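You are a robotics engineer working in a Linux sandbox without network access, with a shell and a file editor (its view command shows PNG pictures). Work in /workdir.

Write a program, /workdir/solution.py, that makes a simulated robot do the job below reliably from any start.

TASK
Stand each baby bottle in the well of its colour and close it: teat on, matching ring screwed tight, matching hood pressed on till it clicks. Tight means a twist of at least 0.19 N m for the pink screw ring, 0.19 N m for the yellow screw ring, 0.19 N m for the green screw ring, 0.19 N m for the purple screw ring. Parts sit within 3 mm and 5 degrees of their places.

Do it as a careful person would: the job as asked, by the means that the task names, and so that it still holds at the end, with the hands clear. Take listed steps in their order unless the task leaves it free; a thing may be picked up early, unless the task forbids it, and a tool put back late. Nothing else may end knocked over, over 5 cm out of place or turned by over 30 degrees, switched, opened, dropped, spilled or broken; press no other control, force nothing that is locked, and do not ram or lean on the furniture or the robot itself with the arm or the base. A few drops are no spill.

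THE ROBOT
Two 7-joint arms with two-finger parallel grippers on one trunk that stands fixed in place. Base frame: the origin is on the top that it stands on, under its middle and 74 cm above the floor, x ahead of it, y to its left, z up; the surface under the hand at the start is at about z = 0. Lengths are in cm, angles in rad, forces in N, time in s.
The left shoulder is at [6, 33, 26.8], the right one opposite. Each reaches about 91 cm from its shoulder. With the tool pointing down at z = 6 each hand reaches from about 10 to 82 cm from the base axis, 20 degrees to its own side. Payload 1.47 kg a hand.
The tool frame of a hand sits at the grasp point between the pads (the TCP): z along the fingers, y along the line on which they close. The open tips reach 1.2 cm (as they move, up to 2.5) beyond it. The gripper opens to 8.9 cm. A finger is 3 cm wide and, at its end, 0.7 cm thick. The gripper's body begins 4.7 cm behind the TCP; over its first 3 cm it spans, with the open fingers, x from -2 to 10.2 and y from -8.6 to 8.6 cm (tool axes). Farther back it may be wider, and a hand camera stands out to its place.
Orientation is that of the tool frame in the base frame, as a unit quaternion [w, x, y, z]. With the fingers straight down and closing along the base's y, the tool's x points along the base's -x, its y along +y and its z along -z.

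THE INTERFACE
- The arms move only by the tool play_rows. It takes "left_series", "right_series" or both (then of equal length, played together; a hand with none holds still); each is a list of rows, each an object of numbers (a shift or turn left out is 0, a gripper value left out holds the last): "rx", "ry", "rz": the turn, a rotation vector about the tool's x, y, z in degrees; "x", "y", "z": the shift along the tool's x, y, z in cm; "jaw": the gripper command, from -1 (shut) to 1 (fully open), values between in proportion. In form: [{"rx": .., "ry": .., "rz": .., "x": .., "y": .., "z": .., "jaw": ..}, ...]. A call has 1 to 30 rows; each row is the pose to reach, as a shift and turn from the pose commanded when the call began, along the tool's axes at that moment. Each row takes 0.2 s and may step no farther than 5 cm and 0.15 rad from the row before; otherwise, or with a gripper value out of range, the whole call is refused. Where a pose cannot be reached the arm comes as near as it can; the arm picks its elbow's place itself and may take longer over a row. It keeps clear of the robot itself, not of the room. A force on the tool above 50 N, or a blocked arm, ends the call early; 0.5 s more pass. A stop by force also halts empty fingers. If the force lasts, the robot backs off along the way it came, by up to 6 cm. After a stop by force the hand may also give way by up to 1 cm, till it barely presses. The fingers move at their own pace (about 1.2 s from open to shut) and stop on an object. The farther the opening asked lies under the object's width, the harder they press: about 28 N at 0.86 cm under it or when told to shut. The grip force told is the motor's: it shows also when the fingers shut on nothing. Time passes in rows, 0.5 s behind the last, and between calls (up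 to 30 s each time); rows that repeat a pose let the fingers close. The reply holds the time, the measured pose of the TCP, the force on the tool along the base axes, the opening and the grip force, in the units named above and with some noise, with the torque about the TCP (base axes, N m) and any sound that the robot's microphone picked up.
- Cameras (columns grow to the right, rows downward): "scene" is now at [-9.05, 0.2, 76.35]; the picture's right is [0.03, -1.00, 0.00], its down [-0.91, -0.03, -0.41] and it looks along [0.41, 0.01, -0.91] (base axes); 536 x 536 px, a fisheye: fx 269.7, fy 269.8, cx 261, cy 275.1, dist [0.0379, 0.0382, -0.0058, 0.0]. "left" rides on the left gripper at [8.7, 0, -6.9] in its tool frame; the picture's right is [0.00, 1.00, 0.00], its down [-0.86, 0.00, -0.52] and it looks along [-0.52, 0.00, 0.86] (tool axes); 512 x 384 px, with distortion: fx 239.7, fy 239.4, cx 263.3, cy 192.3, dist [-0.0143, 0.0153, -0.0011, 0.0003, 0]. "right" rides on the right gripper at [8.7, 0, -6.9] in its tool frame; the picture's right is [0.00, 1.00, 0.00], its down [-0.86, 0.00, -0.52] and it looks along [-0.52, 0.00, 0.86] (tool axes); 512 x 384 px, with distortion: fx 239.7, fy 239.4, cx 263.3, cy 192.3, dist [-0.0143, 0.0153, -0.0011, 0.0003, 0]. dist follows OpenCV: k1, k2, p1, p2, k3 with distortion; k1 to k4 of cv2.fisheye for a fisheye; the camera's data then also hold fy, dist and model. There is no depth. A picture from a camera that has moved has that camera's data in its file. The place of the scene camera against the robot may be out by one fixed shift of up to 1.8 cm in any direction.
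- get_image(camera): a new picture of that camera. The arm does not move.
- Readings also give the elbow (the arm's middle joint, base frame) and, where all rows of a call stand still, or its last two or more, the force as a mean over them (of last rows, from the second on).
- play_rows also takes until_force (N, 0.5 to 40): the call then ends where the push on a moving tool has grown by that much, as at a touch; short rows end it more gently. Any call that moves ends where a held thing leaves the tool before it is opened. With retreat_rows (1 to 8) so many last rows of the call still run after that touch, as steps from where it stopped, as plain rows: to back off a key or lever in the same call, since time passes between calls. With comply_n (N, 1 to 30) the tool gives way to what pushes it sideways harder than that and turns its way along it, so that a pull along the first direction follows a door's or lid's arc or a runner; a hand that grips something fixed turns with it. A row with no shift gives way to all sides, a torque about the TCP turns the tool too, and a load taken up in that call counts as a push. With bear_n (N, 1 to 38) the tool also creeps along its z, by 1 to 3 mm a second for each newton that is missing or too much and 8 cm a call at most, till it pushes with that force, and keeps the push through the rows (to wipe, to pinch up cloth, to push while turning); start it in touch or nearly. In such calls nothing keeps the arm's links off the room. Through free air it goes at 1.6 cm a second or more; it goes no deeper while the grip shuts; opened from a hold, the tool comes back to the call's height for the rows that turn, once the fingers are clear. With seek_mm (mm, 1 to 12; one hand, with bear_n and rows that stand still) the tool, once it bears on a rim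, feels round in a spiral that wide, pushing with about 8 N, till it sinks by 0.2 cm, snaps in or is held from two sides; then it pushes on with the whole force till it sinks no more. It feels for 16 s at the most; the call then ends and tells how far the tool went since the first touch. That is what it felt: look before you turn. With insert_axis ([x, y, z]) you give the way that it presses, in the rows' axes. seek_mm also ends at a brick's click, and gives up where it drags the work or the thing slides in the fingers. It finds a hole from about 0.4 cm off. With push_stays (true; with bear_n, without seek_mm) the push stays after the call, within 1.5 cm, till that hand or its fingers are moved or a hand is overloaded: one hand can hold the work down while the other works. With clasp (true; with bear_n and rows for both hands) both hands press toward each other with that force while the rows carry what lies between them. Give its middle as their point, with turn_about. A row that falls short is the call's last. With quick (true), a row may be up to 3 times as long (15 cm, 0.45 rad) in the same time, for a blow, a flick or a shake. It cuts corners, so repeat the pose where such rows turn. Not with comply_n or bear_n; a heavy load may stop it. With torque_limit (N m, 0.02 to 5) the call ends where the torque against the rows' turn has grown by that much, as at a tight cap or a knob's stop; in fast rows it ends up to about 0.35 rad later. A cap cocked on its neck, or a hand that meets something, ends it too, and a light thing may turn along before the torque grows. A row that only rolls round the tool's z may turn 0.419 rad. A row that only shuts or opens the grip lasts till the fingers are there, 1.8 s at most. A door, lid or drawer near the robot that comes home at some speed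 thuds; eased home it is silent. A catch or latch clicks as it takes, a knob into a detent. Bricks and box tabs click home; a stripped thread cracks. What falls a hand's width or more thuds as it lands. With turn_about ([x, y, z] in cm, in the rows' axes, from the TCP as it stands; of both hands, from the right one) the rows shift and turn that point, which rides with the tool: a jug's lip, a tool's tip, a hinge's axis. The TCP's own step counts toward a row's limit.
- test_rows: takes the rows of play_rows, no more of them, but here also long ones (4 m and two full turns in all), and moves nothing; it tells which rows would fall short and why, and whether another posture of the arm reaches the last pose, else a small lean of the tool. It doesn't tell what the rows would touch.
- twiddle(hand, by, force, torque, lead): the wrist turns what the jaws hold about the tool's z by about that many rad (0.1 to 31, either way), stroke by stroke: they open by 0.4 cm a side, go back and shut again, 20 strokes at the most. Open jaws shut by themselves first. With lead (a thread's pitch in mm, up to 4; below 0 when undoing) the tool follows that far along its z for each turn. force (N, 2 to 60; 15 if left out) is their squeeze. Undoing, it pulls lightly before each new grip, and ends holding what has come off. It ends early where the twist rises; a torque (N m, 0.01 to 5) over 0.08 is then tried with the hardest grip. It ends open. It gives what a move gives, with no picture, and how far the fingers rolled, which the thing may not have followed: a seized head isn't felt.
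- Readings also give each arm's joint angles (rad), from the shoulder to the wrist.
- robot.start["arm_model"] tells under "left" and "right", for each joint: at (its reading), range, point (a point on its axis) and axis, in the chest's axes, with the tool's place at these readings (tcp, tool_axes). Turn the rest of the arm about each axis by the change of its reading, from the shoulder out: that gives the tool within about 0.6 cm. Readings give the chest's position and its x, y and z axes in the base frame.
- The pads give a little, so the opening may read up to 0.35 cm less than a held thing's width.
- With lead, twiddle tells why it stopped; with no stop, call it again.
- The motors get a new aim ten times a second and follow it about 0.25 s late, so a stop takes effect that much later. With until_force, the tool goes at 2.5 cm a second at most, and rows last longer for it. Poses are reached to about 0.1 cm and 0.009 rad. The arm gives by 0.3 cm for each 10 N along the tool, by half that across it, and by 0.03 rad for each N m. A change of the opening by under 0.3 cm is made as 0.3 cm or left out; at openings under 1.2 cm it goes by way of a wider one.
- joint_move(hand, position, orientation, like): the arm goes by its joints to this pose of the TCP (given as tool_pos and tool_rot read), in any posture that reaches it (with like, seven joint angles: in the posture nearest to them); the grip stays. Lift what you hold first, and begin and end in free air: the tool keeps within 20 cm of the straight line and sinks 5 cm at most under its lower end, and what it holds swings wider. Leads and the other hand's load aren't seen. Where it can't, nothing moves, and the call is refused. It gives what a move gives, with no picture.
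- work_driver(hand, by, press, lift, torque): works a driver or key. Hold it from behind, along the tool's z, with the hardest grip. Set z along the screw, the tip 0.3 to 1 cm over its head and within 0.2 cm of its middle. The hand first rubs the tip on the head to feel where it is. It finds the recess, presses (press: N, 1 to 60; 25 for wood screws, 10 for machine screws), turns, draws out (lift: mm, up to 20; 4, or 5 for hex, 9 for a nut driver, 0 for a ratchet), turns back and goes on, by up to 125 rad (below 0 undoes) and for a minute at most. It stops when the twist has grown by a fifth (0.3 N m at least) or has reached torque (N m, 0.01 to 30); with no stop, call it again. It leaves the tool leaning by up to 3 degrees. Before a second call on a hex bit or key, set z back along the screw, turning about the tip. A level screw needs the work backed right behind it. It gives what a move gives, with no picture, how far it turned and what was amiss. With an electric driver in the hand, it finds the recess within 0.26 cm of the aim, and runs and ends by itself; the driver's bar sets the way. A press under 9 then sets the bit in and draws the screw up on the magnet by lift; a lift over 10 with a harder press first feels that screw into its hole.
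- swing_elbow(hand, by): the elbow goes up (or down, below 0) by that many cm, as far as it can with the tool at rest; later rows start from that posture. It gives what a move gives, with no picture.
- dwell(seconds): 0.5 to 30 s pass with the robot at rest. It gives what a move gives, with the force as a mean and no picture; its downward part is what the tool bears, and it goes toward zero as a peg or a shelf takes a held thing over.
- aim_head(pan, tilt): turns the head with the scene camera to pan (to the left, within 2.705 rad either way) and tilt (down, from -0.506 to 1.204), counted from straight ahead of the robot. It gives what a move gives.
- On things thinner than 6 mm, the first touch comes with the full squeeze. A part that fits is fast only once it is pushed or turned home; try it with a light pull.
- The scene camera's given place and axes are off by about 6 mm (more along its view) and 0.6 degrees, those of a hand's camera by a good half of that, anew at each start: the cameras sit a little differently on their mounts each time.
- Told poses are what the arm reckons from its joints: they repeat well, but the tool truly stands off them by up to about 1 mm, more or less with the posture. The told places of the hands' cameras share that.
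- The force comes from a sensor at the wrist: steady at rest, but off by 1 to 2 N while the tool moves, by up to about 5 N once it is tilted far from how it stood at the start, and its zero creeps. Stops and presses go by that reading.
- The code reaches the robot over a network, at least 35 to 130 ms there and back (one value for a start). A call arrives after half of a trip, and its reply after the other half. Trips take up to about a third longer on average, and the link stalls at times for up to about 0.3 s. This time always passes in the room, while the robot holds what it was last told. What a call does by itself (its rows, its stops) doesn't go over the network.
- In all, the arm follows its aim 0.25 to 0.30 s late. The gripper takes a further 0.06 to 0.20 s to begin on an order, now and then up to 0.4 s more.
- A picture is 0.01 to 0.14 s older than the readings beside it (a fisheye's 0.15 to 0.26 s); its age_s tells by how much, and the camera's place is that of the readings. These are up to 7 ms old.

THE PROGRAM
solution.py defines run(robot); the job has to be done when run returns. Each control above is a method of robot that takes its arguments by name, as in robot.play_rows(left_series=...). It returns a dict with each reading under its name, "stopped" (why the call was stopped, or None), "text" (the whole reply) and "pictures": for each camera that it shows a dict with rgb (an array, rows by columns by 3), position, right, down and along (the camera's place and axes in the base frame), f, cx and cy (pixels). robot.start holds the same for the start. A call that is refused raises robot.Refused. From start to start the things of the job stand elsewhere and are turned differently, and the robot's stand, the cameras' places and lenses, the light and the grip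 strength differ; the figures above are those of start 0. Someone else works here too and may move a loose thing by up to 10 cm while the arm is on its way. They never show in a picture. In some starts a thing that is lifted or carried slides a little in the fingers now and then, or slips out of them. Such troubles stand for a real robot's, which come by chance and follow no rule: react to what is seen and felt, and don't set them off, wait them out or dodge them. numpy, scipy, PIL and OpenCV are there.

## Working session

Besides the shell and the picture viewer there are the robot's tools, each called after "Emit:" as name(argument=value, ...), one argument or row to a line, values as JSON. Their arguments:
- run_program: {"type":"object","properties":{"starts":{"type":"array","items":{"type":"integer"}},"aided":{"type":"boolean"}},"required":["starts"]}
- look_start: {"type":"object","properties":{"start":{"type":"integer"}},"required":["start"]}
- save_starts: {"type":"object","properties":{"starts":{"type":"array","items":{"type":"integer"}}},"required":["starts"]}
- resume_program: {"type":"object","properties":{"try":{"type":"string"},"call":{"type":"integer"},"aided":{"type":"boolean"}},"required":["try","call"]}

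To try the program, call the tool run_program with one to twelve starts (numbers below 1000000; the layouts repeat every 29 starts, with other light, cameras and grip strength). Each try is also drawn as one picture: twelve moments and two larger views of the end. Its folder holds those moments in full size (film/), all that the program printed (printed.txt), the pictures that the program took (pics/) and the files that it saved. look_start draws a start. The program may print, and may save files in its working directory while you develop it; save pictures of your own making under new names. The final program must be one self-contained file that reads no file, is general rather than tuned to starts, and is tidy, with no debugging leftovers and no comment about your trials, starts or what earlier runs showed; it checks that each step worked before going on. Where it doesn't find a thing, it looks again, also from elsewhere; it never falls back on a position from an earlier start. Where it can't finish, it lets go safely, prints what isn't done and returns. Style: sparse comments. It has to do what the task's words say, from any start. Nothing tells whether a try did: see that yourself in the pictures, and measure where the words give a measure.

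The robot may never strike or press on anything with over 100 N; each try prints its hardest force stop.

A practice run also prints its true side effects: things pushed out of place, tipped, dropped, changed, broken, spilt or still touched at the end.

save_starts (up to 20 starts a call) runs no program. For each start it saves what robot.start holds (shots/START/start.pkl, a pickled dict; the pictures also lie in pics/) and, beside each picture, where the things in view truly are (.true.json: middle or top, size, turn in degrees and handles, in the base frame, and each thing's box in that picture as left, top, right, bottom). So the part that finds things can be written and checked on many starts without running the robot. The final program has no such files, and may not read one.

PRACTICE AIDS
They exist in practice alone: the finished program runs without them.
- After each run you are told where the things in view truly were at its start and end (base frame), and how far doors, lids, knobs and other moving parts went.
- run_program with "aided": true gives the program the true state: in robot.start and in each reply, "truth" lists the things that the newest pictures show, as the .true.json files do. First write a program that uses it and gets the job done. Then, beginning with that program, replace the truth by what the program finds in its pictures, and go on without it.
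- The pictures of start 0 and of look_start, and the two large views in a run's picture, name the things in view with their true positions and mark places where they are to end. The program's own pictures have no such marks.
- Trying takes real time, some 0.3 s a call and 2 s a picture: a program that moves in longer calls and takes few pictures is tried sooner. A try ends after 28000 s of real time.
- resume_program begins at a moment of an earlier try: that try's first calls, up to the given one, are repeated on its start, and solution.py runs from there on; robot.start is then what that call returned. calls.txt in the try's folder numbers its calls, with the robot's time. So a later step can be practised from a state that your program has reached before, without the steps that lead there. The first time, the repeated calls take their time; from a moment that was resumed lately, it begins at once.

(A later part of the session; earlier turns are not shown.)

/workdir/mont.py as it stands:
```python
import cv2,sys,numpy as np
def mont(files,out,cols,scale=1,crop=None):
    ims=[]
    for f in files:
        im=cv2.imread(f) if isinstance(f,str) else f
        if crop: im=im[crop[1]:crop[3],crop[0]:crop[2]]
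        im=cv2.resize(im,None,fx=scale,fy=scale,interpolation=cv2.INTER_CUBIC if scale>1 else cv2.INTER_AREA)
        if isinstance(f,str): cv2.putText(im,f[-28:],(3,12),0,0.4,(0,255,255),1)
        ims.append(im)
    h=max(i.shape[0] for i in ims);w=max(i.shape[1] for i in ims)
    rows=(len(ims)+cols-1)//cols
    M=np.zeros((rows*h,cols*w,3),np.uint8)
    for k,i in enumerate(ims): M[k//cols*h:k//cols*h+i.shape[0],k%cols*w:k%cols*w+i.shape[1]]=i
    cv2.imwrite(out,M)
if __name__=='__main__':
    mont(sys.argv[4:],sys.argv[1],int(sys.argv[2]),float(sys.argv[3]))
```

Emit:
run_program(
  starts=[137,139,140,141,143,156,160,777,4242,31337,99999,654321],
)

```text
start 137: the program ran to its end; ended at 856 s after 529 calls; force stops 0; side effects: none; picture: runs/048_start137/film.png
truly, at the start (base frame, cm): pink baby bottle middle [43.2, 21.0, 5.8], turned 21.0 degrees; bottle teat middle [33.8, 56.4, 2.2], turned -61.0 degrees; yellow baby bottle middle [18.0, 15.3, 5.8], turned 103.0 degrees; bottle teat middle [33.9, 19.3, 2.2], turned -23.0 degrees; green baby bottle middle [43.0, 1.2, 5.8], turned -163.0 degrees; bottle teat middle [40.0, -6.9, 2.2], turned -149.0 degrees; purple baby bottle middle [39.8, 33.1, 5.8], turned -37.0 degrees; bottle teat middle [44.2, 12.2, 2.2], turned 94.0 degrees; pink screw ring middle [44.9, -15.2, 0.9], turned 29.0 degrees; pink bottle hood middle [34.6, 45.4, 2.3], turned -169.0 degrees; yellow screw ring middle [25.2, -10.7, 0.9], turned -31.0 degrees; green screw ring middle [49.3, 50.3, 0.9], turned 45.0 degrees; green bottle hood middle [31.9, -21.3, 2.3], turned 97.0 degrees; purple bottle hood middle [10.0, -7.5, 2.3], turned -156.0 degrees; leaflet middle [61.2, 16.5, 13.3], turned -82.0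 degrees
truly, at the end (base frame, cm): pink baby bottle middle [25.2, 33.3, 6.6], turned -14.0 degrees; yellow baby bottle middle [24.9, 24.4, 6.6], turned 1.0 degrees; green baby bottle middle [25.1, 15.5, 6.6], turned 69.0 degrees; purple baby bottle middle [25.0, 6.8, 6.6], turned 136.0 degrees; pink screw ring middle [25.2, 33.3, 12.1], turned 136.0 degrees; pink bottle hood middle [25.2, 33.3, 14.8], turned 174.0 degrees; yellow screw ring middle [24.9, 24.4, 12.1], turned 56.0 degrees; yellow bottle hood middle [24.9, 24.4, 14.8], turned -95.0 degrees; green screw ring middle [25.1, 15.5, 12.1], turned 58.0 degrees; green bottle hood middle [25.1, 15.5, 14.8], turned 121.0 degrees; purple screw ring middle [25.0, 6.8, 12.1], turned -104.0 degrees; purple bottle hood middle [25.0, 6.8, 14.8], turned -124.0 degrees; leaflet middle [61.2, 16.5, 13.3], turned -82.0 degrees
pink: done
yellow: done
green: done
purple: done

start 139: the program ran to its end; ended at 1116 s after 614 calls; force stops 0; side effects: none; picture: runs/048_start139/film.png
truly, at the start (base frame, cm): pink baby bottle middle [43.4, -30.4, 5.8], turned 139.0 degrees; yellow baby bottle middle [34.5, 15.3, 5.8], turned -161.0 degrees; bottle teat middle [45.9, -3.2, 2.2], turned 92.0 degrees; green baby bottle middle [34.1, -22.4, 5.8], turned -7.0 degrees; bottle teat middle [46.6, -17.0, 2.2], turned -137.0 degrees; purple baby bottle middle [44.4, 24.7, 5.8], turned -103.0 degrees; bottle teat middle [43.1, 4.1, 2.2], turned 63.0 degrees; pink screw ring middle [42.1, -45.4, 0.9], turned -173.0 degrees; pink bottle hood middle [34.2, -3.7, 2.3], turned 171.0 degrees; yellow screw ring middle [12.4, -23.7, 0.9], turned 89.0 degrees; yellow bottle hood middle [29.6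, 24.8, 2.3], turned -67.0 degrees; green screw ring middle [22.5, 38.3, 0.9], turned 157.0 degrees; green bottle hood middle [34.6, -30.8, 2.3], turned 177.0 degrees; purple screw ring middle [43.7, 40.7, 0.9], turned 36.0 degrees; purple bottle hood middle [33.4, -11.6, 2.3], turned -90.0 degrees; leaflet middle [63.0, -0.2, 13.3], turned -84.0 degrees
truly, at the end (base frame, cm): pink baby bottle middle [25.0, 13.3, 6.6], turned 70.0 degrees; yellow baby bottle middle [25.1, 4.5, 6.6], turned 73.0 degrees; green baby bottle middle [25.1, -4.4, 6.6], turned -92.0 degrees; bottle teat middle [25.1, -4.4, 14.1], turned 128.0 degrees; purple baby bottle middle [25.0, -13.2, 6.6], turned 87.0 degrees; bottle teat middle [24.9, -13.2, 14.1], turned -160.0 degrees; pink screw ring middle [25.0, 13.3, 12.1], turned -49.0 degrees; pink bottle hood middle [25.0, 13.3, 14.8], turned 176.0 degrees; yellow screw ring middle [25.1, 4.5, 12.1], turned 132.0 degrees; yellow bottle hood middle [25.1, 4.5, 14.8], turned -106.0 degrees; green screw ring middle [25.1, -4.4, 12.1], turned 130.0 degrees; green bottle hood middle [25.1, -4.4, 14.8], turned -144.0 degrees; purple screw ring middle [25.0, -13.2, 12.1], turned 10.0 degrees; purple bottle hood middle [25.0, -13.2, 14.8], turned -75.0 degrees
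Setback: the teat did not get there: stopped in row 11 (left hand): the held thing left the tool; the commanded pose is now the measured one
pink: done
yellow: done
green: done
purple: done

start 140: the program ran to its end; ended at 895 s after 527 calls; force stops 0; side effects: none; picture: runs/048_start140/film.png
truly, at the start (base frame, cm): pink baby bottle middle [18.4, -19.3, 5.8], turned 57.0 degrees; bottle teat middle [10.2, 8.2, 2.2], turned 57.0 degrees; yellow baby bottle middle [24.0, 41.3, 5.8], turned -91.0 degrees; bottle teat middle [34.7, -24.3, 2.2], turned -22.0 degrees; green baby bottle middle [26.5, -33.6, 5.8], turned -95.0 degrees; bottle teat middle [48.2, -31.9, 2.2], turned -143.0 degrees; purple baby bottle middle [42.8, 16.7, 5.8], turned -89.0 degrees; bottle teat middle [34.7, 12.8, 2.2], turned 6.0 degrees; pink screw ring middle [20.4, -48.8, 0.9], turned -20.0 degrees; pink bottle hood middle [47.1, 31.6, 2.3], turned 120.0 degrees; yellow screw ring middle [38.3, -32.7, 0.9], turned -15.0 degrees; yellow bottle hood middle [37.5, 30.3, 2.3], turned -106.0 degrees; green screw ring middle [34.8, 2.2, 0.9], turned -70.0 degrees; green bottle hood middle [32.6, -47.5, 2.3], turned 75.0 degrees; purple screw ring middle [17.4, 29.7, 0.9], turned -166.0 degrees; purple bottle hood middle [41.0, -11.9, 2.3], turned -113.0 degrees
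truly, at the end (base frame, cm): pink baby bottle middle [25.0, 13.2, 6.6], turned -52.0 degrees; yellow baby bottle middle [24.9, 4.5, 6.6], turned 51.0 degrees; bottle teat middle [25.2, -4.2, 14.1], turned -119.0 degrees; green baby bottle middle [25.1, -4.3, 6.6], turned -173.0 degrees; purple baby bottle middle [25.1, -13.2, 6.6], turned 136.0 degrees; pink screw ring middle [25.0, 13.2, 12.1], turned 149.0 degrees; pink bottle hood middle [25.0, 13.2, 14.8], turned 80.0 degrees; yellow screw ring middle [24.9, 4.5, 12.1], turned 86.0 degrees; yellow bottle hood middle [24.9, 4.5, 14.8], turned -156.0 degrees; green screw ring middle [25.1, -4.3, 12.1], turned -16.0 degrees; green bottle hood middle [25.1, -4.3, 14.8], turned 167.0 degrees; purple screw ring middle [25.1, -13.2, 12.1], turned -172.0 degrees; purple bottle hood middle [25.1, -13.2, 14.8], turned -96.0 degrees; leaflet middle [59.9, -0.8, 13.3], turned -81.0 degrees
pink: done
yellow: done
green: done
purple: done

start 141: the program ran to its end; ended at 908 s after 514 calls; force stops 0; side effects: none; picture: runs/048_start141/film.png
truly, at the start (base frame, cm): pink baby bottle middle [38.1, 14.5, 5.8], turned 31.0 degrees; bottle teat middle [14.4, 16.6, 2.2], turned 136.0 degrees; yellow baby bottle middle [28.1, 55.7, 5.8], turned 144.0 degrees; bottle teat middle [20.7, -6.0, 2.2], turned -161.0 degrees; green baby bottle middle [33.1, -7.7, 5.8], turned 158.0 degrees; bottle teat middle [24.4, -13.2, 2.2], turned 169.0 degrees; purple baby bottle middle [32.1, 46.5, 5.8], turned 57.0 degrees; bottle teat middle [47.7, 42.9, 2.2], turned -63.0 degrees; pink screw ring middle [26.3, -24.6, 0.9], turned 146.0 degrees; pink bottle hood middle [35.0, 35.5, 2.3], turned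 -2.0 degrees; yellow screw ring middle [41.6, -15.6, 0.9], turned -176.0 degrees; green screw ring middle [35.7, 25.9, 0.9], turned 36.0 degrees; green bottle hood middle [35.0, 2.7, 2.3], turned -175.0 degrees; purple screw ring middle [45.2, 57.2, 0.9], turned 9.0 degrees; purple bottle hood middle [12.7, -10.1, 2.3], turned 167.0 degrees; leaflet middle [59.6, 14.9, 13.3], turned -95.0 degrees
truly, at the end (base frame, cm): pink baby bottle middle [25.1, 33.3, 6.6], turned -81.0 degrees; yellow baby bottle middle [25.1, 24.3, 6.6], turned -83.0 degrees; green baby bottle middle [25.1, 15.5, 6.6], turned 68.0 degrees; purple baby bottle middle [25.1, 6.7, 6.6], turned -139.0 degrees; pink screw ring middle [25.1, 33.3, 12.1], turned -134.0 degrees; pink bottle hood middle [25.1, 33.3, 14.8], turned -2.0 degrees; yellow screw ring middle [25.1, 24.3, 12.1], turned -89.0 degrees; yellow bottle hood middle [25.1, 24.3, 14.8], turned 149.0 degrees; green screw ring middle [25.1, 15.5, 12.1], turned 57.0 degrees; green bottle hood middle [25.1, 15.5, 14.8], turned -162.0 degrees; purple screw ring middle [25.1, 6.7, 12.1], turned -23.0 degrees; purple bottle hood middle [25.1, 6.7, 14.8], turned -166.0 degrees; leaflet middle [59.6, 14.9, 13.3], turned -95.0 degrees
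pink: done
yellow: done
green: done
purple: done

start 143: the program ran to its end; ended at 874 s after 510 calls; force stops 0; side effects: none; picture: runs/048_start143/film.png
truly, at the start (base frame, cm): pink baby bottle middle [17.7, 4.6, 5.8], turned -154.0 degrees; bottle teat middle [37.1, 21.5, 2.2], turned -11.0 degrees; yellow baby bottle middle [49.0, 40.7, 5.8], turned 109.0 degrees; bottle teat middle [34.1, -0.4, 2.2], turned -125.0 degrees; green baby bottle middle [46.6, -39.8, 5.8], turned -33.0 degrees; bottle teat middle [44.3, -23.5, 2.2], turned -159.0 degrees; purple baby bottle middle [37.2, 29.7, 5.8], turned 2.0 degrees; bottle teat middle [35.3, 8.4, 2.2], turned 101.0 degrees; pink screw ring middle [27.4, -29.1, 0.9], turned -5.0 degrees; pink bottle hood middle [14.4, 19.6, 2.3], turned 81.0 degrees; yellow screw ring middle [16.5, -25.0, 0.9], turned -75.0 degrees; yellow bottle hood middle [37.1, 44.3, 2.3], turned 105.0 degrees; green screw ring middle [43.1, 8.0, 0.9], turned 80.0 degrees; purple bottle hood middle [36.1, -11.3, 2.3], turned -129.0 degrees; leaflet middle [60.5, 4.9, 13.3], turned -84.0 degrees
truly, at the end (base frame, cm): pink baby bottle middle [25.2, 18.3, 6.6], turned 104.0 degrees; yellow baby bottle middle [25.1, 9.4, 6.6], turned -85.0 degrees; bottle teat middle [25.1, 0.5, 14.1], turned 94.0 degrees; green baby bottle middle [25.0, 0.5, 6.6], turned -93.0 degrees; purple baby bottle middle [25.1, -8.3, 6.6], turned 161.0 degrees; pink screw ring middle [25.2, 18.3, 12.1], turned 41.0 degrees; pink bottle hood middle [25.2, 18.3, 14.8], turned 1.0 degrees; yellow screw ring middle [25.1, 9.4, 12.1], turned 0.0 degrees; yellow bottle hood middle [25.1, 9.4, 14.8], turned 35.0 degrees;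 green screw ring middle [25.0, 0.5, 12.1], turned 109.0 degrees; green bottle hood middle [25.0, 0.5, 14.8], turned 44.0 degrees; purple screw ring middle [25.1, -8.3, 12.1], turned 157.0 degrees; purple bottle hood middle [25.1, -8.3, 14.8], turned -134.0 degrees
pink: done
yellow: done
green: done
purple: done

start 156: the program ran to its end; ended at 873 s after 501 calls; force stops 0; side effects: none; picture: runs/048_start156/film.png
truly, at the start (base frame, cm): pink baby bottle middle [12.9, 7.4, 5.8], turned -119.0 degrees; bottle teat middle [29.0, 70.4, 2.2], turned 155.0 degrees; yellow baby bottle middle [8.8, 66.1, 5.8], turned 55.0 degrees; bottle teat middle [33.5, 43.7, 2.2], turned 157.0 degrees; green baby bottle middle [37.3, -2.1, 5.8], turned -81.0 degrees; bottle teat middle [43.7, 15.8, 2.2], turned 90.0 degrees; purple baby bottle middle [37.8, 51.4, 5.8], turned -179.0 degrees; bottle teat middle [34.5, 28.0, 2.2], turned -27.0 degrees; pink screw ring middle [39.9, -10.6, 0.9], turned -103.0 degrees; pink bottle hood middle [42.8, 35.2, 2.3], turned -25.0 degrees; yellow screw ring middle [25.2, -15.4, 0.9], turned 36.0 degrees; yellow bottle hood middle [5.7, 49.5, 2.3], turned -55.0 degrees; green screw ring middle [48.0, 62.8, 0.9], turned -40.0 degrees; green bottle hood middle [24.1, 0.9, 2.3], turned -91.0 degrees; purple screw ring middle [28.3, 57.8, 0.9], turned -39.0 degrees; purple bottle hood middle [46.7, 9.2, 2.3], turned -92.0 degrees
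truly, at the end (base frame, cm): pink baby bottle middle [25.0, 43.2, 6.6], turned -142.0 degrees; yellow baby bottle middle [24.9, 34.5, 6.6], turned -174.0 degrees; green baby bottle middle [25.0, 25.6, 6.6], turned -119.0 degrees; purple baby bottle middle [25.1, 16.7, 6.6], turned -17.0 degrees; pink screw ring middle [25.0, 43.2, 12.1], turned 33.0 degrees; pink bottle hood middle [25.0, 43.2, 14.8], turned -35.0 degrees; yellow screw ring middle [24.9, 34.5, 12.1], turned 170.0 degrees; yellow bottle hood middle [24.9, 34.5, 14.8], turned -145.0 degrees; green screw ring middle [25.0, 25.6, 12.1], turned -47.0 degrees; green bottle hood middle [25.0, 25.6, 14.8], turned -51.0 degrees; purple screw ring middle [25.1, 16.7, 12.1], turned -78.0 degrees; purple bottle hood middle [25.1, 16.7, 14.8], turned -93.0 degrees
pink: done
yellow: done
green: done
purple: done

start 160: the program ran to its end; ended at 962 s after 568 calls; force stops 0; side effects: none; picture: runs/048_start160/film.png
truly, at the start (base frame, cm): pink baby bottle middle [28.9, -9.5, 5.8], turned -149.0 degrees; bottle teat middle [43.5, 52.8, 2.2], turned 63.0 degrees; bottle teat middle [15.6, 28.7, 2.2], turned -33.0 degrees; green baby bottle middle [10.4, 11.4, 5.8], turned 146.0 degrees; bottle teat middle [43.9, -10.2, 2.2], turned 123.0 degrees; purple baby bottle middle [29.4, 56.8, 5.8], turned -107.0 degrees; bottle teat middle [43.5, 36.0, 2.2], turned -2.0 degrees; pink screw ring middle [38.7, 27.8, 0.9], turned 124.0 degrees; yellow screw ring middle [17.3, 0.1, 0.9], turned -60.0 degrees; yellow bottle hood middle [46.2, 71.1, 2.3], turned -46.0 degrees; green screw ring middle [16.2, 20.3, 0.9], turned -85.0 degrees; green bottle hood middle [36.5, 17.5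, 2.3], turned 42.0 degrees; purple screw ring middle [35.5, 46.2, 0.9], turned -20.0 degrees; purple bottle hood middle [42.0, 5.7, 2.3], turned 178.0 degrees; leaflet middle [61.8, 39.7, 13.3], turned -96.0 degrees
truly, at the end (base frame, cm): pink baby bottle middle [25.0, 43.3, 6.6], turned 163.0 degrees; yellow baby bottle middle [25.1, 34.5, 6.6], turned -138.0 degrees; green baby bottle middle [25.0, 25.5, 6.6], turned 59.0 degrees; purple baby bottle middle [25.1, 16.7, 6.6], turned 40.0 degrees; pink screw ring middle [25.0, 43.3, 12.1], turned -154.0 degrees; pink bottle hood middle [25.0, 43.3, 14.8], turned 105.0 degrees; yellow screw ring middle [25.1, 34.5, 12.1], turned 65.0 degrees; yellow bottle hood middle [25.1, 34.5, 14.8], turned -86.0 degrees; green screw ring middle [25.0, 25.5, 12.1], turned -19.0 degrees; green bottle hood middle [25.0, 25.5, 14.8], turned 45.0 degrees; purple screw ring middle [25.1, 16.7, 12.2], turned -21.0 degrees; purple bottle hood middle [25.1, 16.7, 14.8], turned 179.0 degrees
pink: done
yellow: done
green: done
purple: done

start 777: the program ran to its end; ended at 889 s after 511 calls; force stops 0; side effects: none; picture: runs/048_start777/film.png
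truly, at the start (base frame, cm): pink baby bottle middle [43.4, -30.4, 5.8], turned 139.0 degrees; yellow baby bottle middle [34.5, 15.3, 5.8], turned -161.0 degrees; bottle teat middle [45.9, -3.2, 2.2], turned 92.0 degrees; green baby bottle middle [34.1, -22.4, 5.8], turned -7.0 degrees; bottle teat middle [46.6, -17.0, 2.2], turned -137.0 degrees; purple baby bottle middle [44.4, 24.7, 5.8], turned -103.0 degrees; bottle teat middle [43.1, 4.1, 2.2], turned 63.0 degrees; pink screw ring middle [42.1, -45.4, 0.9], turned -173.0 degrees; pink bottle hood middle [34.2, -3.7, 2.3], turned 171.0 degrees; yellow screw ring middle [12.4, -23.7, 0.9], turned 89.0 degrees; yellow bottle hood middle [29.6, 24.8, 2.3], turned -67.0 degrees; green screw ring middle [22.5, 38.3, 0.9], turned 157.0 degrees; green bottle hood middle [34.6, -30.8, 2.3], turned 177.0 degrees; purple screw ring middle [43.7, 40.7, 0.9], turned 36.0 degrees; purple bottle hood middle [33.4, -11.6, 2.3], turned -90.0 degrees; leaflet middle [63.0, -0.2, 13.3], turned -84.0 degrees
truly, at the end (base frame, cm): pink baby bottle middle [25.0, 13.3, 6.6], turned 67.0 degrees; yellow baby bottle middle [25.1, 4.5, 6.6], turned 71.0 degrees; bottle teat middle [25.1, -4.6, 14.1], turned -62.0 degrees; green baby bottle middle [25.1, -4.6, 6.6], turned -101.0 degrees; bottle teat middle [25.0, -13.3, 14.1], turned 127.0 degrees; purple baby bottle middle [25.1, -13.3, 6.6], turned 71.0 degrees; pink screw ring middle [25.0, 13.3, 12.1], turned -35.0 degrees; pink bottle hood middle [25.0, 13.3, 14.8], turned 176.0 degrees; yellow screw ring middle [25.1, 4.5, 12.1], turned 130.0 degrees; yellow bottle hood middle [25.1, 4.5, 14.8], turned -115.0 degrees; green screw ring middle [25.1, -4.6, 12.1],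 turned 123.0 degrees; green bottle hood middle [25.1, -4.6, 14.8], turned -132.0 degrees; purple screw ring middle [25.1, -13.3, 12.1], turned 20.0 degrees; purple bottle hood middle [25.1, -13.3, 14.8], turned -75.0 degrees
pink: done
yellow: done
green: done
purple: done

start 4242: the program ran to its end; ended at 874 s after 519 calls; force stops 0; side effects: none; picture: runs/048_start4242/film.png
truly, at the start (base frame, cm): pink baby bottle middle [30.7, -45.5, 5.8], turned -94.0 degrees; bottle teat middle [32.0, 19.4, 2.2], turned -81.0 degrees; yellow baby bottle middle [29.5, 11.1, 5.8], turned 115.0 degrees; bottle teat middle [33.4, -6.8, 2.2], turned 59.0 degrees; green baby bottle middle [31.8, -30.9, 5.8], turned 53.0 degrees; bottle teat middle [22.1, -41.2, 2.2], turned -103.0 degrees; purple baby bottle middle [40.1, 13.5, 5.8], turned -90.0 degrees; bottle teat middle [38.3, 6.0, 2.2], turned -17.0 degrees; pink screw ring middle [40.0, -44.0, 0.9], turned -170.0 degrees; pink bottle hood middle [42.4, -12.4, 2.3], turned 179.0 degrees; yellow screw ring middle [49.3, -54.1, 0.9], turned 25.0 degrees; yellow bottle hood middle [35.7, 28.7, 2.3], turned -44.0 degrees; green screw ring middle [9.8, 8.1, 0.9], turned -16.0 degrees; green bottle hood middle [49.0, -35.6, 2.3], turned -133.0 degrees; purple screw ring middle [14.2, 25.2, 0.9], turned -176.0 degrees; purple bottle hood middle [42.6, -2.7, 2.3], turned -42.0 degrees
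truly, at the end (base frame, cm): pink baby bottle middle [25.0, 3.3, 6.6], turned -135.0 degrees; yellow baby bottle middle [25.0, -5.5, 6.6], turned -10.0 degrees; bottle teat middle [25.1, -14.2, 14.1], turned -78.0 degrees; green baby bottle middle [25.1, -14.3, 6.6], turned -44.0 degrees; purple baby bottle middle [25.1, -23.1, 6.6], turned 102.0 degrees; pink screw ring middle [25.0, 3.3, 12.1], turned -41.0 degrees; pink bottle hood middle [25.0, 3.3, 14.8], turned -151.0 degrees; yellow screw ring middle [25.0, -5.5, 12.2], turned 173.0 degrees; yellow bottle hood middle [25.0, -5.5, 14.8], turned -105.0 degrees; green screw ring middle [25.1, -14.3, 12.1], turned -23.0 degrees; green bottle hood middle [25.1, -14.3, 14.8], turned -80.0 degrees; purple screw ring middle [25.1, -23.1, 12.1], turned -104.0 degrees; purple bottle hood middle [25.1, -23.1, 14.8], turned -55.0 degrees; leaflet middle [59.9, -7.9, 13.3], turned -93.0 degrees
pink: done
yellow: done
green: done
purple: done

start 31337: the program ran to its end; ended at 857 s after 519 calls; force stops 0; side effects: none; picture: runs/048_start31337/film.png
truly, at the start (base frame, cm): pink baby bottle middle [39.7, -60.7, 5.8], turned -7.0 degrees; bottle teat middle [29.1, 20.5, 2.2], turned 169.0 degrees; yellow baby bottle middle [44.7, 18.3, 5.8], turned -148.0 degrees; bottle teat middle [39.4, -12.7, 2.2], turned -127.0 degrees; green baby bottle middle [24.1, -51.4, 5.8], turned -139.0 degrees; bottle teat middle [27.4, -34.0, 2.2], turned 42.0 degrees; purple baby bottle middle [17.9, -14.5, 5.8], turned 98.0 degrees; bottle teat middle [10.4, -9.3, 2.2], turned -61.0 degrees; pink screw ring middle [40.4, -35.9, 0.9], turned -92.0 degrees; pink bottle hood middle [36.8, 5.0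, 2.3], turned 85.0 degrees; yellow screw ring middle [38.8, -50.4, 0.9], turned 7.0 degrees; yellow bottle hood middle [42.2, 32.7, 2.3], turned 11.0 degrees; green screw ring middle [11.9, 3.0, 0.9], turned 38.0 degrees; green bottle hood middle [20.0, -37.9, 2.3], turned 86.0 degrees; purple screw ring middle [18.2, 19.4, 0.9], turned 66.0 degrees; purple bottle hood middle [38.7, -23.9, 2.3], turned -59.0 degrees
truly, at the end (base frame, cm): pink baby bottle middle [25.1, 3.2, 6.6], turned -47.0 degrees; yellow baby bottle middle [25.0, -5.5, 6.6], turned 40.0 degrees; bottle teat middle [25.1, -14.3, 14.1], turned 98.0 degrees; green baby bottle middle [25.0, -14.4, 6.6], turned 156.0 degrees; purple baby bottle middle [25.1, -23.1, 6.6], turned -80.0 degrees; pink screw ring middle [25.1, 3.2, 12.1], turned 25.0 degrees; pink bottle hood middle [25.1, 3.2, 14.8], turned 94.0 degrees; yellow screw ring middle [25.0, -5.5, 12.1], turned 135.0 degrees; yellow bottle hood middle [25.0, -5.5, 14.8], turned -47.0 degrees; green screw ring middle [25.0, -14.4, 12.2], turned 65.0 degrees; green bottle hood middle [25.0, -14.4, 14.8], turned 146.0 degrees; purple screw ring middle [25.1, -23.1, 12.1], turned 68.0 degrees; purple bottle hood middle [25.1, -23.1, 14.8], turned -48.0 degrees; leaflet middle [59.2, -10.0, 13.3], turned -92.0 degrees
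pink: done
yellow: done
green: done
purple: done

start 99999: the program ran to its end; ended at 863 s after 514 calls; force stops 0; side effects: none; picture: runs/048_start99999/film.png
truly, at the start (base frame, cm): pink baby bottle middle [36.9, 26.0, 5.8], turned -99.0 degrees; bottle teat middle [47.7, 61.5, 2.2], turned -114.0 degrees; bottle teat middle [34.7, -18.9, 2.2], turned 70.0 degrees; green baby bottle middle [23.6, -16.8, 5.8], turned 109.0 degrees; bottle teat middle [37.1, -9.3, 2.2], turned 137.0 degrees; purple baby bottle middle [33.0, 6.4, 5.8], turned -148.0 degrees; bottle teat middle [11.3, 22.9, 2.2], turned 116.0 degrees; pink screw ring middle [44.2, -22.2, 0.9], turned 169.0 degrees; pink bottle hood middle [31.8, 47.0, 2.3], turned 64.0 degrees; yellow screw ring middle [21.3, -6.7, 0.9], turned 142.0 degrees; yellow bottle hood middle [46.0, 50.1, 2.3], turned 150.0 degrees; green screw ring middle [38.0, 34.0, 0.9], turned 102.0 degrees; green bottle hood middle [11.7, -23.3, 2.3], turned -128.0 degrees; purple bottle hood middle [43.6, 4.3, 2.3], turned -107.0 degrees; leaflet middle [61.0, 20.5, 13.3], turned -92.0 degrees
truly, at the end (base frame, cm): pink baby bottle middle [25.1, 33.3, 6.6], turned 145.0 degrees; yellow baby bottle middle [25.1, 24.4, 6.6], turned 43.0 degrees; green baby bottle middle [25.1, 15.7, 6.6], turned 18.0 degrees; bottle teat middle [25.1, 15.7, 14.1], turned 17.0 degrees; purple baby bottle middle [25.1, 6.7, 6.6], turned 72.0 degrees; pink screw ring middle [25.1, 33.3, 12.1], turned -78.0 degrees; pink bottle hood middle [25.1, 33.3, 14.8], turned 35.0 degrees; yellow screw ring middle [25.1, 24.4, 12.1], turned -120.0 degrees; yellow bottle hood middle [25.1, 24.4, 14.8], turned 94.0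 degrees; green screw ring middle [25.1, 15.7, 12.1], turned 104.0 degrees; green bottle hood middle [25.1, 15.7, 14.8], turned -131.0 degrees; purple screw ring middle [25.1, 6.7, 12.1], turned 74.0 degrees; purple bottle hood middle [25.1, 6.7, 14.8], turned -87.0 degrees
pink: done
yellow: done
green: done
purple: done

start 654321: the program ran to its end; ended at 1347 s after 787 calls; force stops 0; side effects: none; picture: runs/048_start654321/film.png
truly, at the start (base frame, cm): pink baby bottle middle [43.4, -30.4, 5.8], turned 139.0 degrees; yellow baby bottle middle [34.5, 15.3, 5.8], turned -161.0 degrees; bottle teat middle [45.9, -3.2, 2.2], turned 92.0 degrees; green baby bottle middle [34.1, -22.4, 5.8], turned -7.0 degrees; bottle teat middle [46.6, -17.0, 2.2], turned -137.0 degrees; purple baby bottle middle [44.4, 24.7, 5.8], turned -103.0 degrees; bottle teat middle [43.1, 4.1, 2.2], turned 63.0 degrees; pink screw ring middle [42.1, -45.4, 0.9], turned -173.0 degrees; pink bottle hood middle [34.2, -3.7, 2.3], turned 171.0 degrees; yellow screw ring middle [12.4, -23.7, 0.9], turned 89.0 degrees; yellow bottle hood middle [29.6, 24.8, 2.3], turned -67.0 degrees; green screw ring middle [22.5, 38.3, 0.9], turned 157.0 degrees; green bottle hood middle [34.6, -30.8, 2.3], turned 177.0 degrees; purple screw ring middle [43.7, 40.7, 0.9], turned 36.0 degrees; purple bottle hood middle [33.4, -11.6, 2.3], turned -90.0 degrees; leaflet middle [63.0, -0.2, 13.3], turned -84.0 degrees
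truly, at the end (base frame, cm): pink baby bottle middle [25.1, 13.3, 6.6], turned 73.0 degrees; yellow baby bottle middle [25.1, 4.5, 6.6], turned 73.0 degrees; green baby bottle middle [25.1, -4.5, 6.6], turned -104.0 degrees; purple baby bottle middle [25.1, -13.3, 6.6], turned 73.0 degrees; pink screw ring middle [25.1, 13.3, 12.1], turned -28.0 degrees; pink bottle hood middle [25.1, 13.3, 14.8], turned 175.0 degrees; yellow screw ring middle [25.1, 4.5, 12.1], turned 142.0 degrees; yellow bottle hood middle [25.1, 4.5, 14.8], turned -115.0 degrees; green screw ring middle [25.1, -4.5, 12.1], turned 116.0 degrees; green bottle hood middle [25.1, -4.5, 14.8], turned 48.0 degrees; purple screw ring middle [25.1, -13.3, 12.1], turned 23.0 degrees; purple bottle hood middle [25.1, -13.3, 14.8], turned -105.0 degrees
Setback: there is no way to take the green hood to its place
pink: done
yellow: done
green: done
purple: done
```

```bash
cd /workdir && P=runs/048_start654321/pics; awk '{printf "%s:%s:%s ", $1,$2,substr($4,1,5)}' runs/048_start654321/calls.txt | tr ' ' '\n' | sed -n 455,560p | tr '\n' ' '; echo; ls $P | grep png | awk -F_ '$1>480' | tr '\n' ' '; python3 mont.py v/a.png 5 0.5 $(ls $P | grep png | awk -F_ -v p=$P '$1>505 {print p"/"$0}' | head -25); P=runs/047_start134/pics; python3 mont.py v/b.png 3 0.7 $P/155_left.png $P/159_left.png $P/162_left.png $P/167_left.png $P/189_left.png $P/193_left.png
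```

```text
455:821.8:get_i 456:822.6:play_ 457:825.0:play_ 458:826.6:play_ 459:826.7:get_i 460:826.9:test_ 461:831.5:play_ 462:831.6:get_i 463:832.6:play_ 464:837.0:play_ 465:841.4:play_ 466:843.6:play_ 467:844.8:play_ 468:844.9:get_i 469:847.1:play_ 470:850.5:joint 471:854.7:joint 472:854.7:test_ 473:856.1:play_ 474:856.2:get_i 475:857.1:play_ 476:862.7:play_ 477:862.8:get_i 478:863.7:play_ 479:866.1:play_ 480:868.3:play_ 481:868.3:get_i 482:868.5:test_ 483:872.3:play_ 484:872.4:get_i 485:872.6:test_ 486:874.9:play_ 487:874.9:get_i 488:875.8:play_ 489:880.8:play_ 490:882.9:play_ 491:884.3:play_ 492:887.1:play_ 493:889.4:play_ 494:892.9:joint 495:893.0:test_ 496:894.4:play_ 497:894.5:get_i 498:895.3:play_ 499:901.0:play_ 500:901.0:get_i 501:901.9:play_ 502:905.1:play_ 503:906.7:play_ 504:906.8:get_i 505:907.0:test_ 506:910.0:play_ 507:910.1:get_i 508:910.3:test_ 509:912.5:play_ 510:912.6:get_i 511:913.4:play_ 512:915.1:play_ 513:917.1:play_ 514:918.5:play_ 515:920.4:play_ 516:921.7:joint 517:921.8:test_ 518:923.2:play_ 519:923.2:get_i 520:925.3:play_ 521:926.6:joint 522:926.7:test_ 523:928.1:play_ 524:928.2:get_i 525:929.0:play_ 526:934.8:play_ 527:934.9:get_i 528:935.8:play_ 529:938.2:play_ 530:940.1:play_ 531:940.2:get_i 532:940.4:test_ 533:942.8:play_ 534:942.9:get_i 535:943.9:play_ 536:945.5:play_ 537:946.4:play_ 538:946.5:get_i 539:946.7:test_ 540:948.9:play_ 541:949.0:get_i 542:949.9:play_ 543:954.7:play_ 544:957.0:play_ 545:958.4:play_ 546:960.4:play_ 547:962.3:play_ 548:963.6:joint 549:963.6:test_ 550:965.0:play_ 551:965.1:get_i 552:965.9:play_ 553:971.6:play_ 554:971.6:get_i 555:974.1:play_ 556:975.7:play_ 557:975.8:get_i 558:975.9:test_ 559:979.0:play_ 560:979.0:get_i 
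482_left.png 487_left.png 490_left.png 496_left.png 501_left.png 504_left.png 508_left.png 511_left.png 518_left.png 524_right.png 527_right.png 531_right.png 534_right.png 537_right.png 548_right.png 551_right.png 555_right.png 558_right.png 561_right.png 570_right.png 575_right.png 579_right.png 583_right.png 586_right.png 590_right.png 593_right.png 603_right.png 606_right.png 609_right.png 612_right.png 615_right.png 626_right.png 629_right.png 633_right.png 636_right.png 639_right.png 649_right.png 652_right.png 657_right.png 660_right.png 663_right.png 673_right.png 676_right.png 680_right.png 683_right.png 686_right.png 697_right.png 700_right.png 704_right.png 707_right.png 710_right.png 719_right.png 721_right.png 723_right.png 726_left.png 728_left.png 730_left.png 735_left.png 737_left.png 741_left.png 754_left.png 756_left.png 758_left.png 761_right.png 763_right.png 765_right.png 770_right.png 772_right.png 776_right.png 791_right.png 793_right.png 795_right.png 798_left.png 800_left.png 802_left.png 807_left.png 810_left.png 813_left.png 816_left.png 822_left.png 828_left.png 831_left.png 834_left.png 837_left.png 843_left.png 
```

View /workdir/v/a.png

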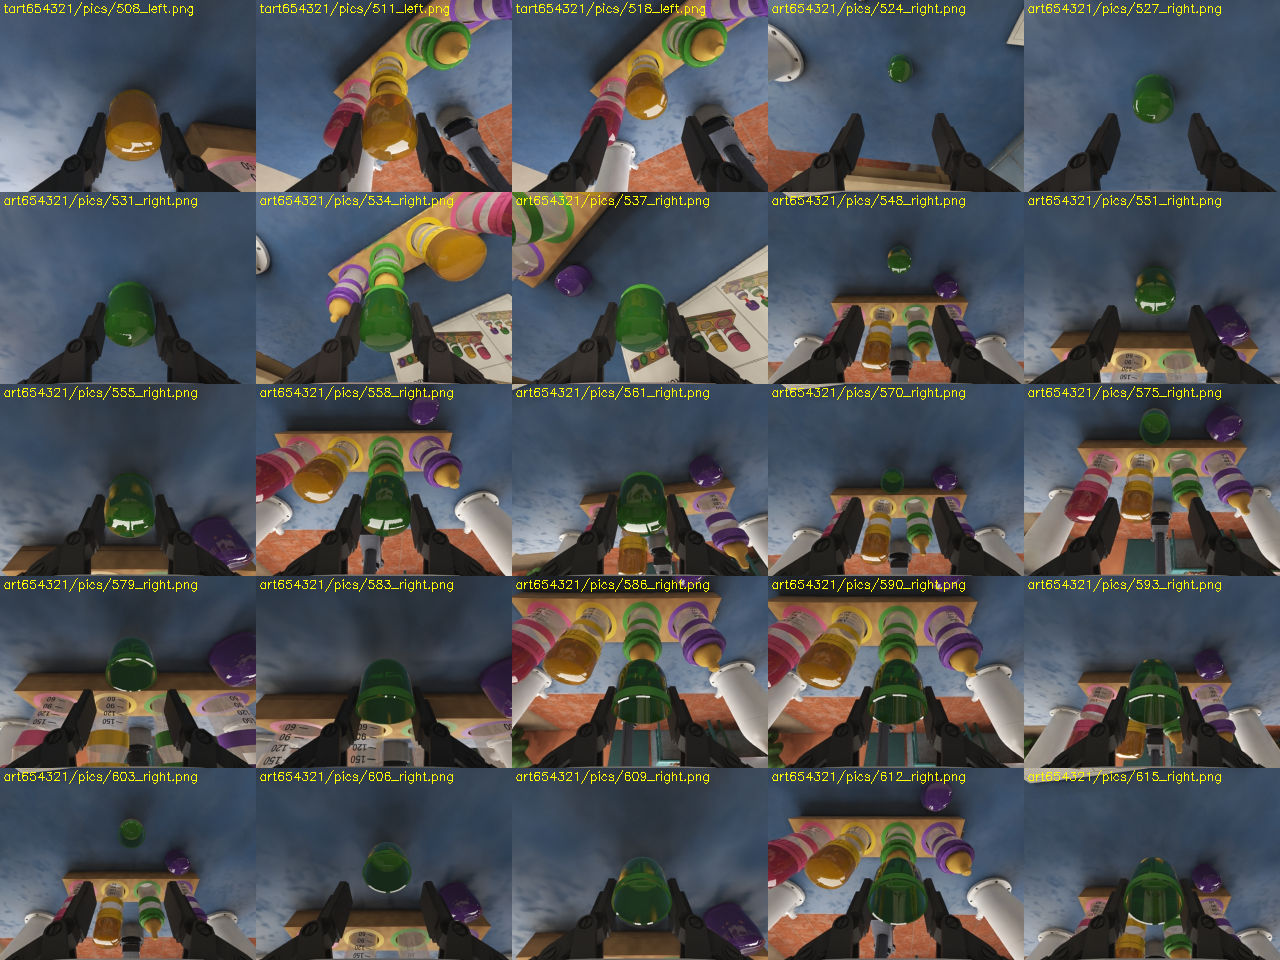

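View /workdir/v/b.png

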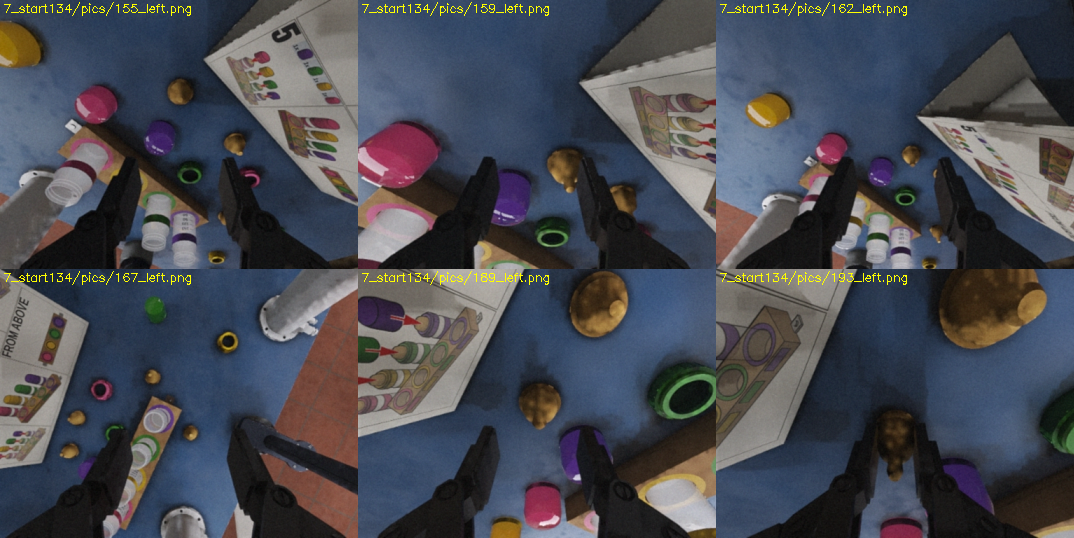

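```bash
cd /workdir && sed -n 483,512p solution.py; sed -n 700,797p solution.py; sed -n 846,880p solution.py; sed -n 1222,1252p solution.py; sed -n 1394,1496p solution.py
```

```text
@dataclass(eq=False)
class Part:
    kind: str
    colour: str | None
    foot: np.ndarray
    axis: np.ndarray = field(default_factory=UP.copy)
    home: str | None = None  # the colour of the well that it stands in or over
    fast: bool = False       # nothing more has to be done to it there
    views: tuple = ()        # for a part that may have fallen over, the views that tell how it lies

    def __str__(self):
        return f"{self.colour} {self.kind}" if self.colour else self.kind

    @property
    def upright(self):
        return self.axis[2] > 0.98

    @property
    def headlong(self):
        return self.axis[2] < -0.9

    @property
    def perched(self):
        return self.shell()[:, 2].min() > 0.6

    @property
    def middle(self):
        return self.foot + self.axis * self.height / 2

    @property
        self.read(self.robot.play_rows(**{f"{self.side}_series": rows}, **options))
        plain = not self.stopped and np.linalg.norm(aim - self.place) < 0.25
        self.aim = self.place + 0.6 * plain * (aim - self.place)

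    def line(self, place, frame, step):
        spin = turn_of(self.frame.T @ frame)
        count = int(max(np.linalg.norm(place - self.aim) / step, np.linalg.norm(spin) / 0.13)) + 1
        return [(self.aim + (place - self.aim) * s, self.frame @ turn(spin * s))
                for s in np.arange(1, count + 1) / count]

    def follow(self, poses, width=None, **options):
        """Plays the poses; False if the hand was stopped on the way."""
        while poses:
            count = 1
            while count < min(len(poses), 30) and np.linalg.norm(turn_of(self.frame.T @ poses[count][1])) < 2.9:
                count += 1
            self.play(self.rows(poses[:count], width), **options)
            if self.stopped:
                return False
            place, frame = poses[count - 1]
            gap = max(np.linalg.norm(place - self.place), 10 * np.linalg.norm(turn_of(self.frame.T @ frame)))
            if gap > (0.4 if self.short else 2.5):
                self.dead_ends.append((self.place, self.frame))
                raise Short(f"the {self.side} hand fell short")
            poses = poses[count:]
        return True

    def can_follow(self, poses):
        rows = self.rows(poses[::-1][::len(poses) // 30 + 1][::-1])
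        reply = self.robot.test_rows(**{f"{self.side}_series": rows})
        return not reply.get(f"{self.side} hand would fall short")

    def move(self, place, frame=None, width=None, step=3.0):
        """A straight move that has to get there."""
        frame = self.frame if frame is None else frame
        if not self.follow(self.line(place, frame, step), width):
            raise Setback(f"the {self.side} hand was stopped: {self.stopped}")

    def settle(self, place, frame):
        """Moves, then takes out what error is left."""
        for tolerance in (0.04, 0.12, 0.15):
            if np.linalg.norm(place - self.aim) < tolerance and np.linalg.norm(turn_of(self.frame.T @ frame)) < 0.01:
                return
            self.move(place, frame)

    def rise(self, height):
        if self.place[2] < height - 0.3:
            self.move(np.r_[self.aim[:2], height])

    def lower(self, place, force, step=0.5):
        """Goes down to the place; True if it touched something."""
        return not self.follow(self.line(place, self.frame, step), until_force=force)

    def touch_down(self, place):
        """Lowers what is held till it rests on something, at the place or before."""
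        if not self.lower(place + UP * 1.5, 5):
            self.lower(place - UP * 0.4, 4, 0.25)

    def push(self, force):
        """Presses straight down; the rows lead inward as the arm gives outward under the load."""
        inward = unit((self.chain.base - self.place) * [1, 1, 0])
        self.lower(self.place + force / 13 * (0.17 * inward - UP), force, 0.1)

    def set_jaws(self, width):
        self.play(self.rows([(self.aim, self.frame)] * 2, width))

    def aloft(self, heading):
        return self.chain.base + 48 * level(heading) + UP * 44, pointing_down(heading)

    def swing(self, place, frame, fold=0, joints=None):
        joints, _ = self.chain.solve(place[None], frame[None], np.array([fold]), joints)
        orientation = np.roll(Rotation.from_matrix(frame).as_quat(), 1)
        self.read(self.robot.joint_move(hand=self.side, position=place.tolist(), orientation=orientation.tolist(),
                                        like=joints[0].tolist()))
        self.aim = self.place
        if self.stopped:
            raise Setback(f"the {self.side} arm was stopped: {self.stopped}")

    def sweep(self, place, frame, fold=0, joints=None):
        """Swings round the base; in quarter turns if it can't be done at once."""
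        start, end = self.chain.heading(self.place), self.chain.heading(place)
        try:
            self.swing(place, frame, fold, joints)
        except self.robot.Refused:
            for heading in np.linspace(start, end, max(int(abs(end - start) / 1.5), 1) + 2)[1:-1]:
                self.swing(*self.aloft(heading))
            self.swing(place, frame, fold, joints)

    def roll(self, angle, step, then=None, **options):
        """Rolls about the tool's z and then, if asked, shuts the jaws to a width."""
        count = max(int(np.ceil(abs(angle) / step)), 1)
        rows = [{"rz": float(np.degrees(angle) * (i + 1) / count)} for i in range(count)]
        self.play((rows + rows[-1:] + [dict(rows[-1], **jaw(then))] * (1 + (then is not None)))[:30], **options)

    def bear(self, force, **options):
        self.play([{"z": 0.0}] * 6, bear_n=force, **options)


    def roll(self):
        """The last joint's angle, counted about the tool's z."""
        return self.joints[6] * np.sign(self.arm.chain.axes[6] @ self.arm.chain.tool[:, 2])


@dataclass
class Grasp:
    """A part in a hand, with its foot and axis in the tool frame."""
    arm: Arm
    part: Part
    foot: np.ndarray
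    axis: np.ndarray

    @property
    def lean(self):
        """The hand's lean at which the part is upright."""
        return np.arctan2(-self.axis[0], -self.axis[2])

    @property
    def holds(self):
        narrow, wide = GRIPS[self.part.kind].held
        return narrow < self.arm.width < wide

    @property
    def pose(self):
        arm, part = self.arm, self.part
        return Part(part.kind, part.colour, arm.place + arm.frame @ self.foot, arm.frame @ self.axis)

    def upright_at(self, foot, spin=0.0):
        """The hand's pose that stands the part there."""
        across = self.arm.frame[:, 1]
        frame = pointing_down(np.arctan2(across[0], -across[1]) + spin, self.lean)
        return foot - frame @ self.foot, frame


    def locate(self, view, part, half=1.5):
        """Where the part stands, if the view shows it within `half` of where it was."""
        feet = grid(part.foot, half, 0.25 if half < 2 else 0.5)
        for other in self.room.parts:
            if other is not part and not other.home and tone(other.colour) == tone(part.colour):
                feet = feet[np.linalg.norm(feet - other.spot, axis=1) > 3.5]
        for score, start, _ in search([view], part.kind, part.colour, feet[self.room.rack_distance(feet) > 1.5]):
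            foot, _, quality = refit([view], part.kind, part.colour, start, UP)
            if quality > 0.5 and score > (0.05 if half < 2 else 0.25):
                return foot, UP
        return None

    def reconsider(self, view, part):
        """How a part that may have fallen lies, with one more view of it; None if it has gone."""
        score, share = match(view, part.kind, part.colour, grid(part.foot, 0.75, 0.25), part.axis)
        if share.min() < 0.7 or part.perched:
            return part.foot, part.axis
        if score.max() < 0.4:
            return None
        part.views += (view,)
        pose = how_it_lies(part.views, part.kind, part.colour, part.foot, part.axis)
        foot, axis, quality = refit([view], part.kind, part.colour, *pose)
        return (foot, axis) if quality > 0.6 and axis @ pose[1] > 0.97 else pose

    def find_again(self, view, part):
        """The part's foot and axis, whether it has stayed or has been moved; None if the view doesn't show it."""
        pose = self.reconsider(view, part) if part.views else self.locate(view, part) or self.locate(view, part, 13.0)
        if not pose and part.kind == "bottle" and part.upright:
            return self.locate(view.lenient(part.colour), part)
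        return pose

    def carry_path(self, arm, goal, load):
        """The clear ways to the stance's hover pose, lowest first."""
        shares = np.linspace(0, 1, 21)[:, None]
        curve, frames, _, _ = arm.chain.forward(arm.joints + shares * (goal.joints - arm.joints))
        yaws = np.unwrap(bearing(frames[..., 1]))
        spin = wrap(bearing(goal.frame[:, 1]) - bearing(arm.frame[:, 1]))
        spin += 2 * np.pi * np.round((yaws[-1] - yaws[0] - spin) / (2 * np.pi))
        frames = turn(shares * spin * UP) @ arm.frame
        straight = arm.place + shares * (goal.above - arm.place)
        shape = np.r_[hand_shape(arm.width), load]
        for height in goal.above[2] + np.array([0, 3, 6, 9, 14, 22]):
            for blend in (0, 0.5, 1):
                path = np.c_[(straight + blend * (curve - straight))[:, :2], np.full(len(shares), height)]
                radius = np.linalg.norm((path - arm.chain.base)[:, :2], axis=1)
                points = path[:, None] + shape @ frames.swapaxes(1, 2)
                fixed = robot_distance(points, self.arms).min(1)
                if (radius.min() > min(24, radius[0] - 1, radius[-1] - 1) and self.room.distance(points).min() > 0.9
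                        and fixed.min() > min(2, fixed[0] - 0.3, fixed[-1] - 0.3)):
                    yield path, frames

    def carry(self, seat, height, between=()):
        """Takes the held part to this height over the seat; False if there is no way."""
        grasp = self.grasp
        arm, load = grasp.arm, Part(grasp.part.kind, None, grasp.foot, grasp.axis).shell()
        goals = stances_round(arm, self.arms, self.room, seat, {grasp.lean: grasp.foot}, GRIPS[grasp.part.kind].opening,
                              height - (arm.frame @ grasp.foot)[2], between)
        goals.sort(key=lambda goal: goal.cost + 0.4 * np.abs(goal.joints - arm.joints)[[2, 4, 6]].sum())
        for goal in varied(goals, 8):
            for path, frames in islice(self.carry_path(arm, goal, load), 2):
                poses = dense([(arm.place, arm.frame)] + list(zip(path, frames)) + [(goal.above, goal.frame)], 3.0)
                if arm.can_follow(poses + descent(goal) + [(np.r_[goal.place[:2], HOVER + 2], goal.frame)]):
                    if not arm.follow(poses) or not grasp.holds:
                        raise Setback(f"the {grasp.part} did not get there: {arm.stopped}")
                    return True
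        return False

    def release(self, foot=None, home=None):
        """Lets go; without a foot the part has to be looked for again."""
        arm, part = self.grasp.arm, self.grasp.part
        if foot is not None:
            part.foot, part.axis, part.home, part.views = foot, UP, home, ()
            self.room.parts.append(part)
        self.grasp = None
        arm.set_jaws(GRIPS[part.kind].opening)
        arm.rise(HOVER + 2)

    def free_spots(self, near):
        """Places on the table that are clear and easy for both arms, nearest first."""
        spots = grid(np.array([34.0, 0, 0]), (24, 50), 2.0)
        gaps = self.room.distance(spots + UP * 2)
        cost = np.linalg.norm(spots - near, axis=1) / 25 + 8 * ramp(gaps, 13, 5) ** 2 + 100 * (gaps < 5)
        cost += 6 * ramp(robot_distance(spots, self.arms), 20, 8)
        cost += 3 * ramp(np.max([np.linalg.norm(spots - arm.chain.base, axis=1) for arm in self.arms], 0), 58, 75)
        for _ in range(6):
            spot = spots[cost.argmin()]
            cost[np.linalg.norm(spots - spot, axis=1) < 10] = np.inf
            yield spot

    def set_aside(self):
        """Stands the held part on a free place on the table."""
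        grasp = self.grasp
        spots = self.free_spots(grasp.pose.spot) if grasp.part.upright else ()
        spot = next((spot for spot in spots if self.carry(spot, 12.0)), None)
        if spot is None:
            return self.stand_up()
        self.inspect(grasp.arm.look())
        grasp.arm.settle(*grasp.upright_at(spot + UP * 12.0))
        grasp.arm.touch_down(grasp.upright_at(spot)[0])
        self.release(spot)

    def stand_up(self):
        """Turns the held part as far upright as the hand can and puts it down on a free place."""
        grasp = self.grasp
        arm, kind = grasp.arm, grasp.part.kind
        ways = set_downs(kind, grasp.foot, grasp.axis, grasp.part.headlong)
        costs, holds = {lean: cost for cost, lean, _ in ways}, {lean: point for _, lean, point in ways}
        puts = [put for spot in islice(self.free_spots(grasp.pose.spot), 4)
                for put in stances_round(arm, self.arms, self.room, spot, holds, GRIPS[kind].opening, HOVER)]
        load = Part(kind, None, grasp.foot, grasp.axis).shell()
        puts = [put for put in puts if self.room.distance(put.place + load @ put.frame.T).min() > 1]
        # A part that is laid down is easiest to stand up next with its top towards the arm.
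        puts.sort(key=lambda put: put.cost + costs[put.lean]
                  + 4 * (put.frame @ grasp.axis) @ level(arm.chain.heading(put.place)))
        put = self.enter_any(puts, None)
        if put is None or not grasp.holds:
            raise Setback(f"the {grasp.part} could not be stood up")
        arm.touch_down(put.place)
        self.release()
        self.survey()

    def lay_down(self):
        """Lowers the held part to the table as it hangs, at a free place if the hand gets to one."""
        arm = self.grasp.arm
        self.withdraw(arm)
        pose = self.grasp.pose
        drop = UP * pose.shell()[:, 2].min()
        for place in (arm.place + spot - pose.spot for spot in self.free_spots(pose.spot)):
            if arm.can_follow(arm.line(place, arm.frame, 3.0) + [(place - drop, arm.frame)]):
                arm.move(place)
                break
        arm.touch_down(arm.place - drop)

    def fish_out(self, part):
```

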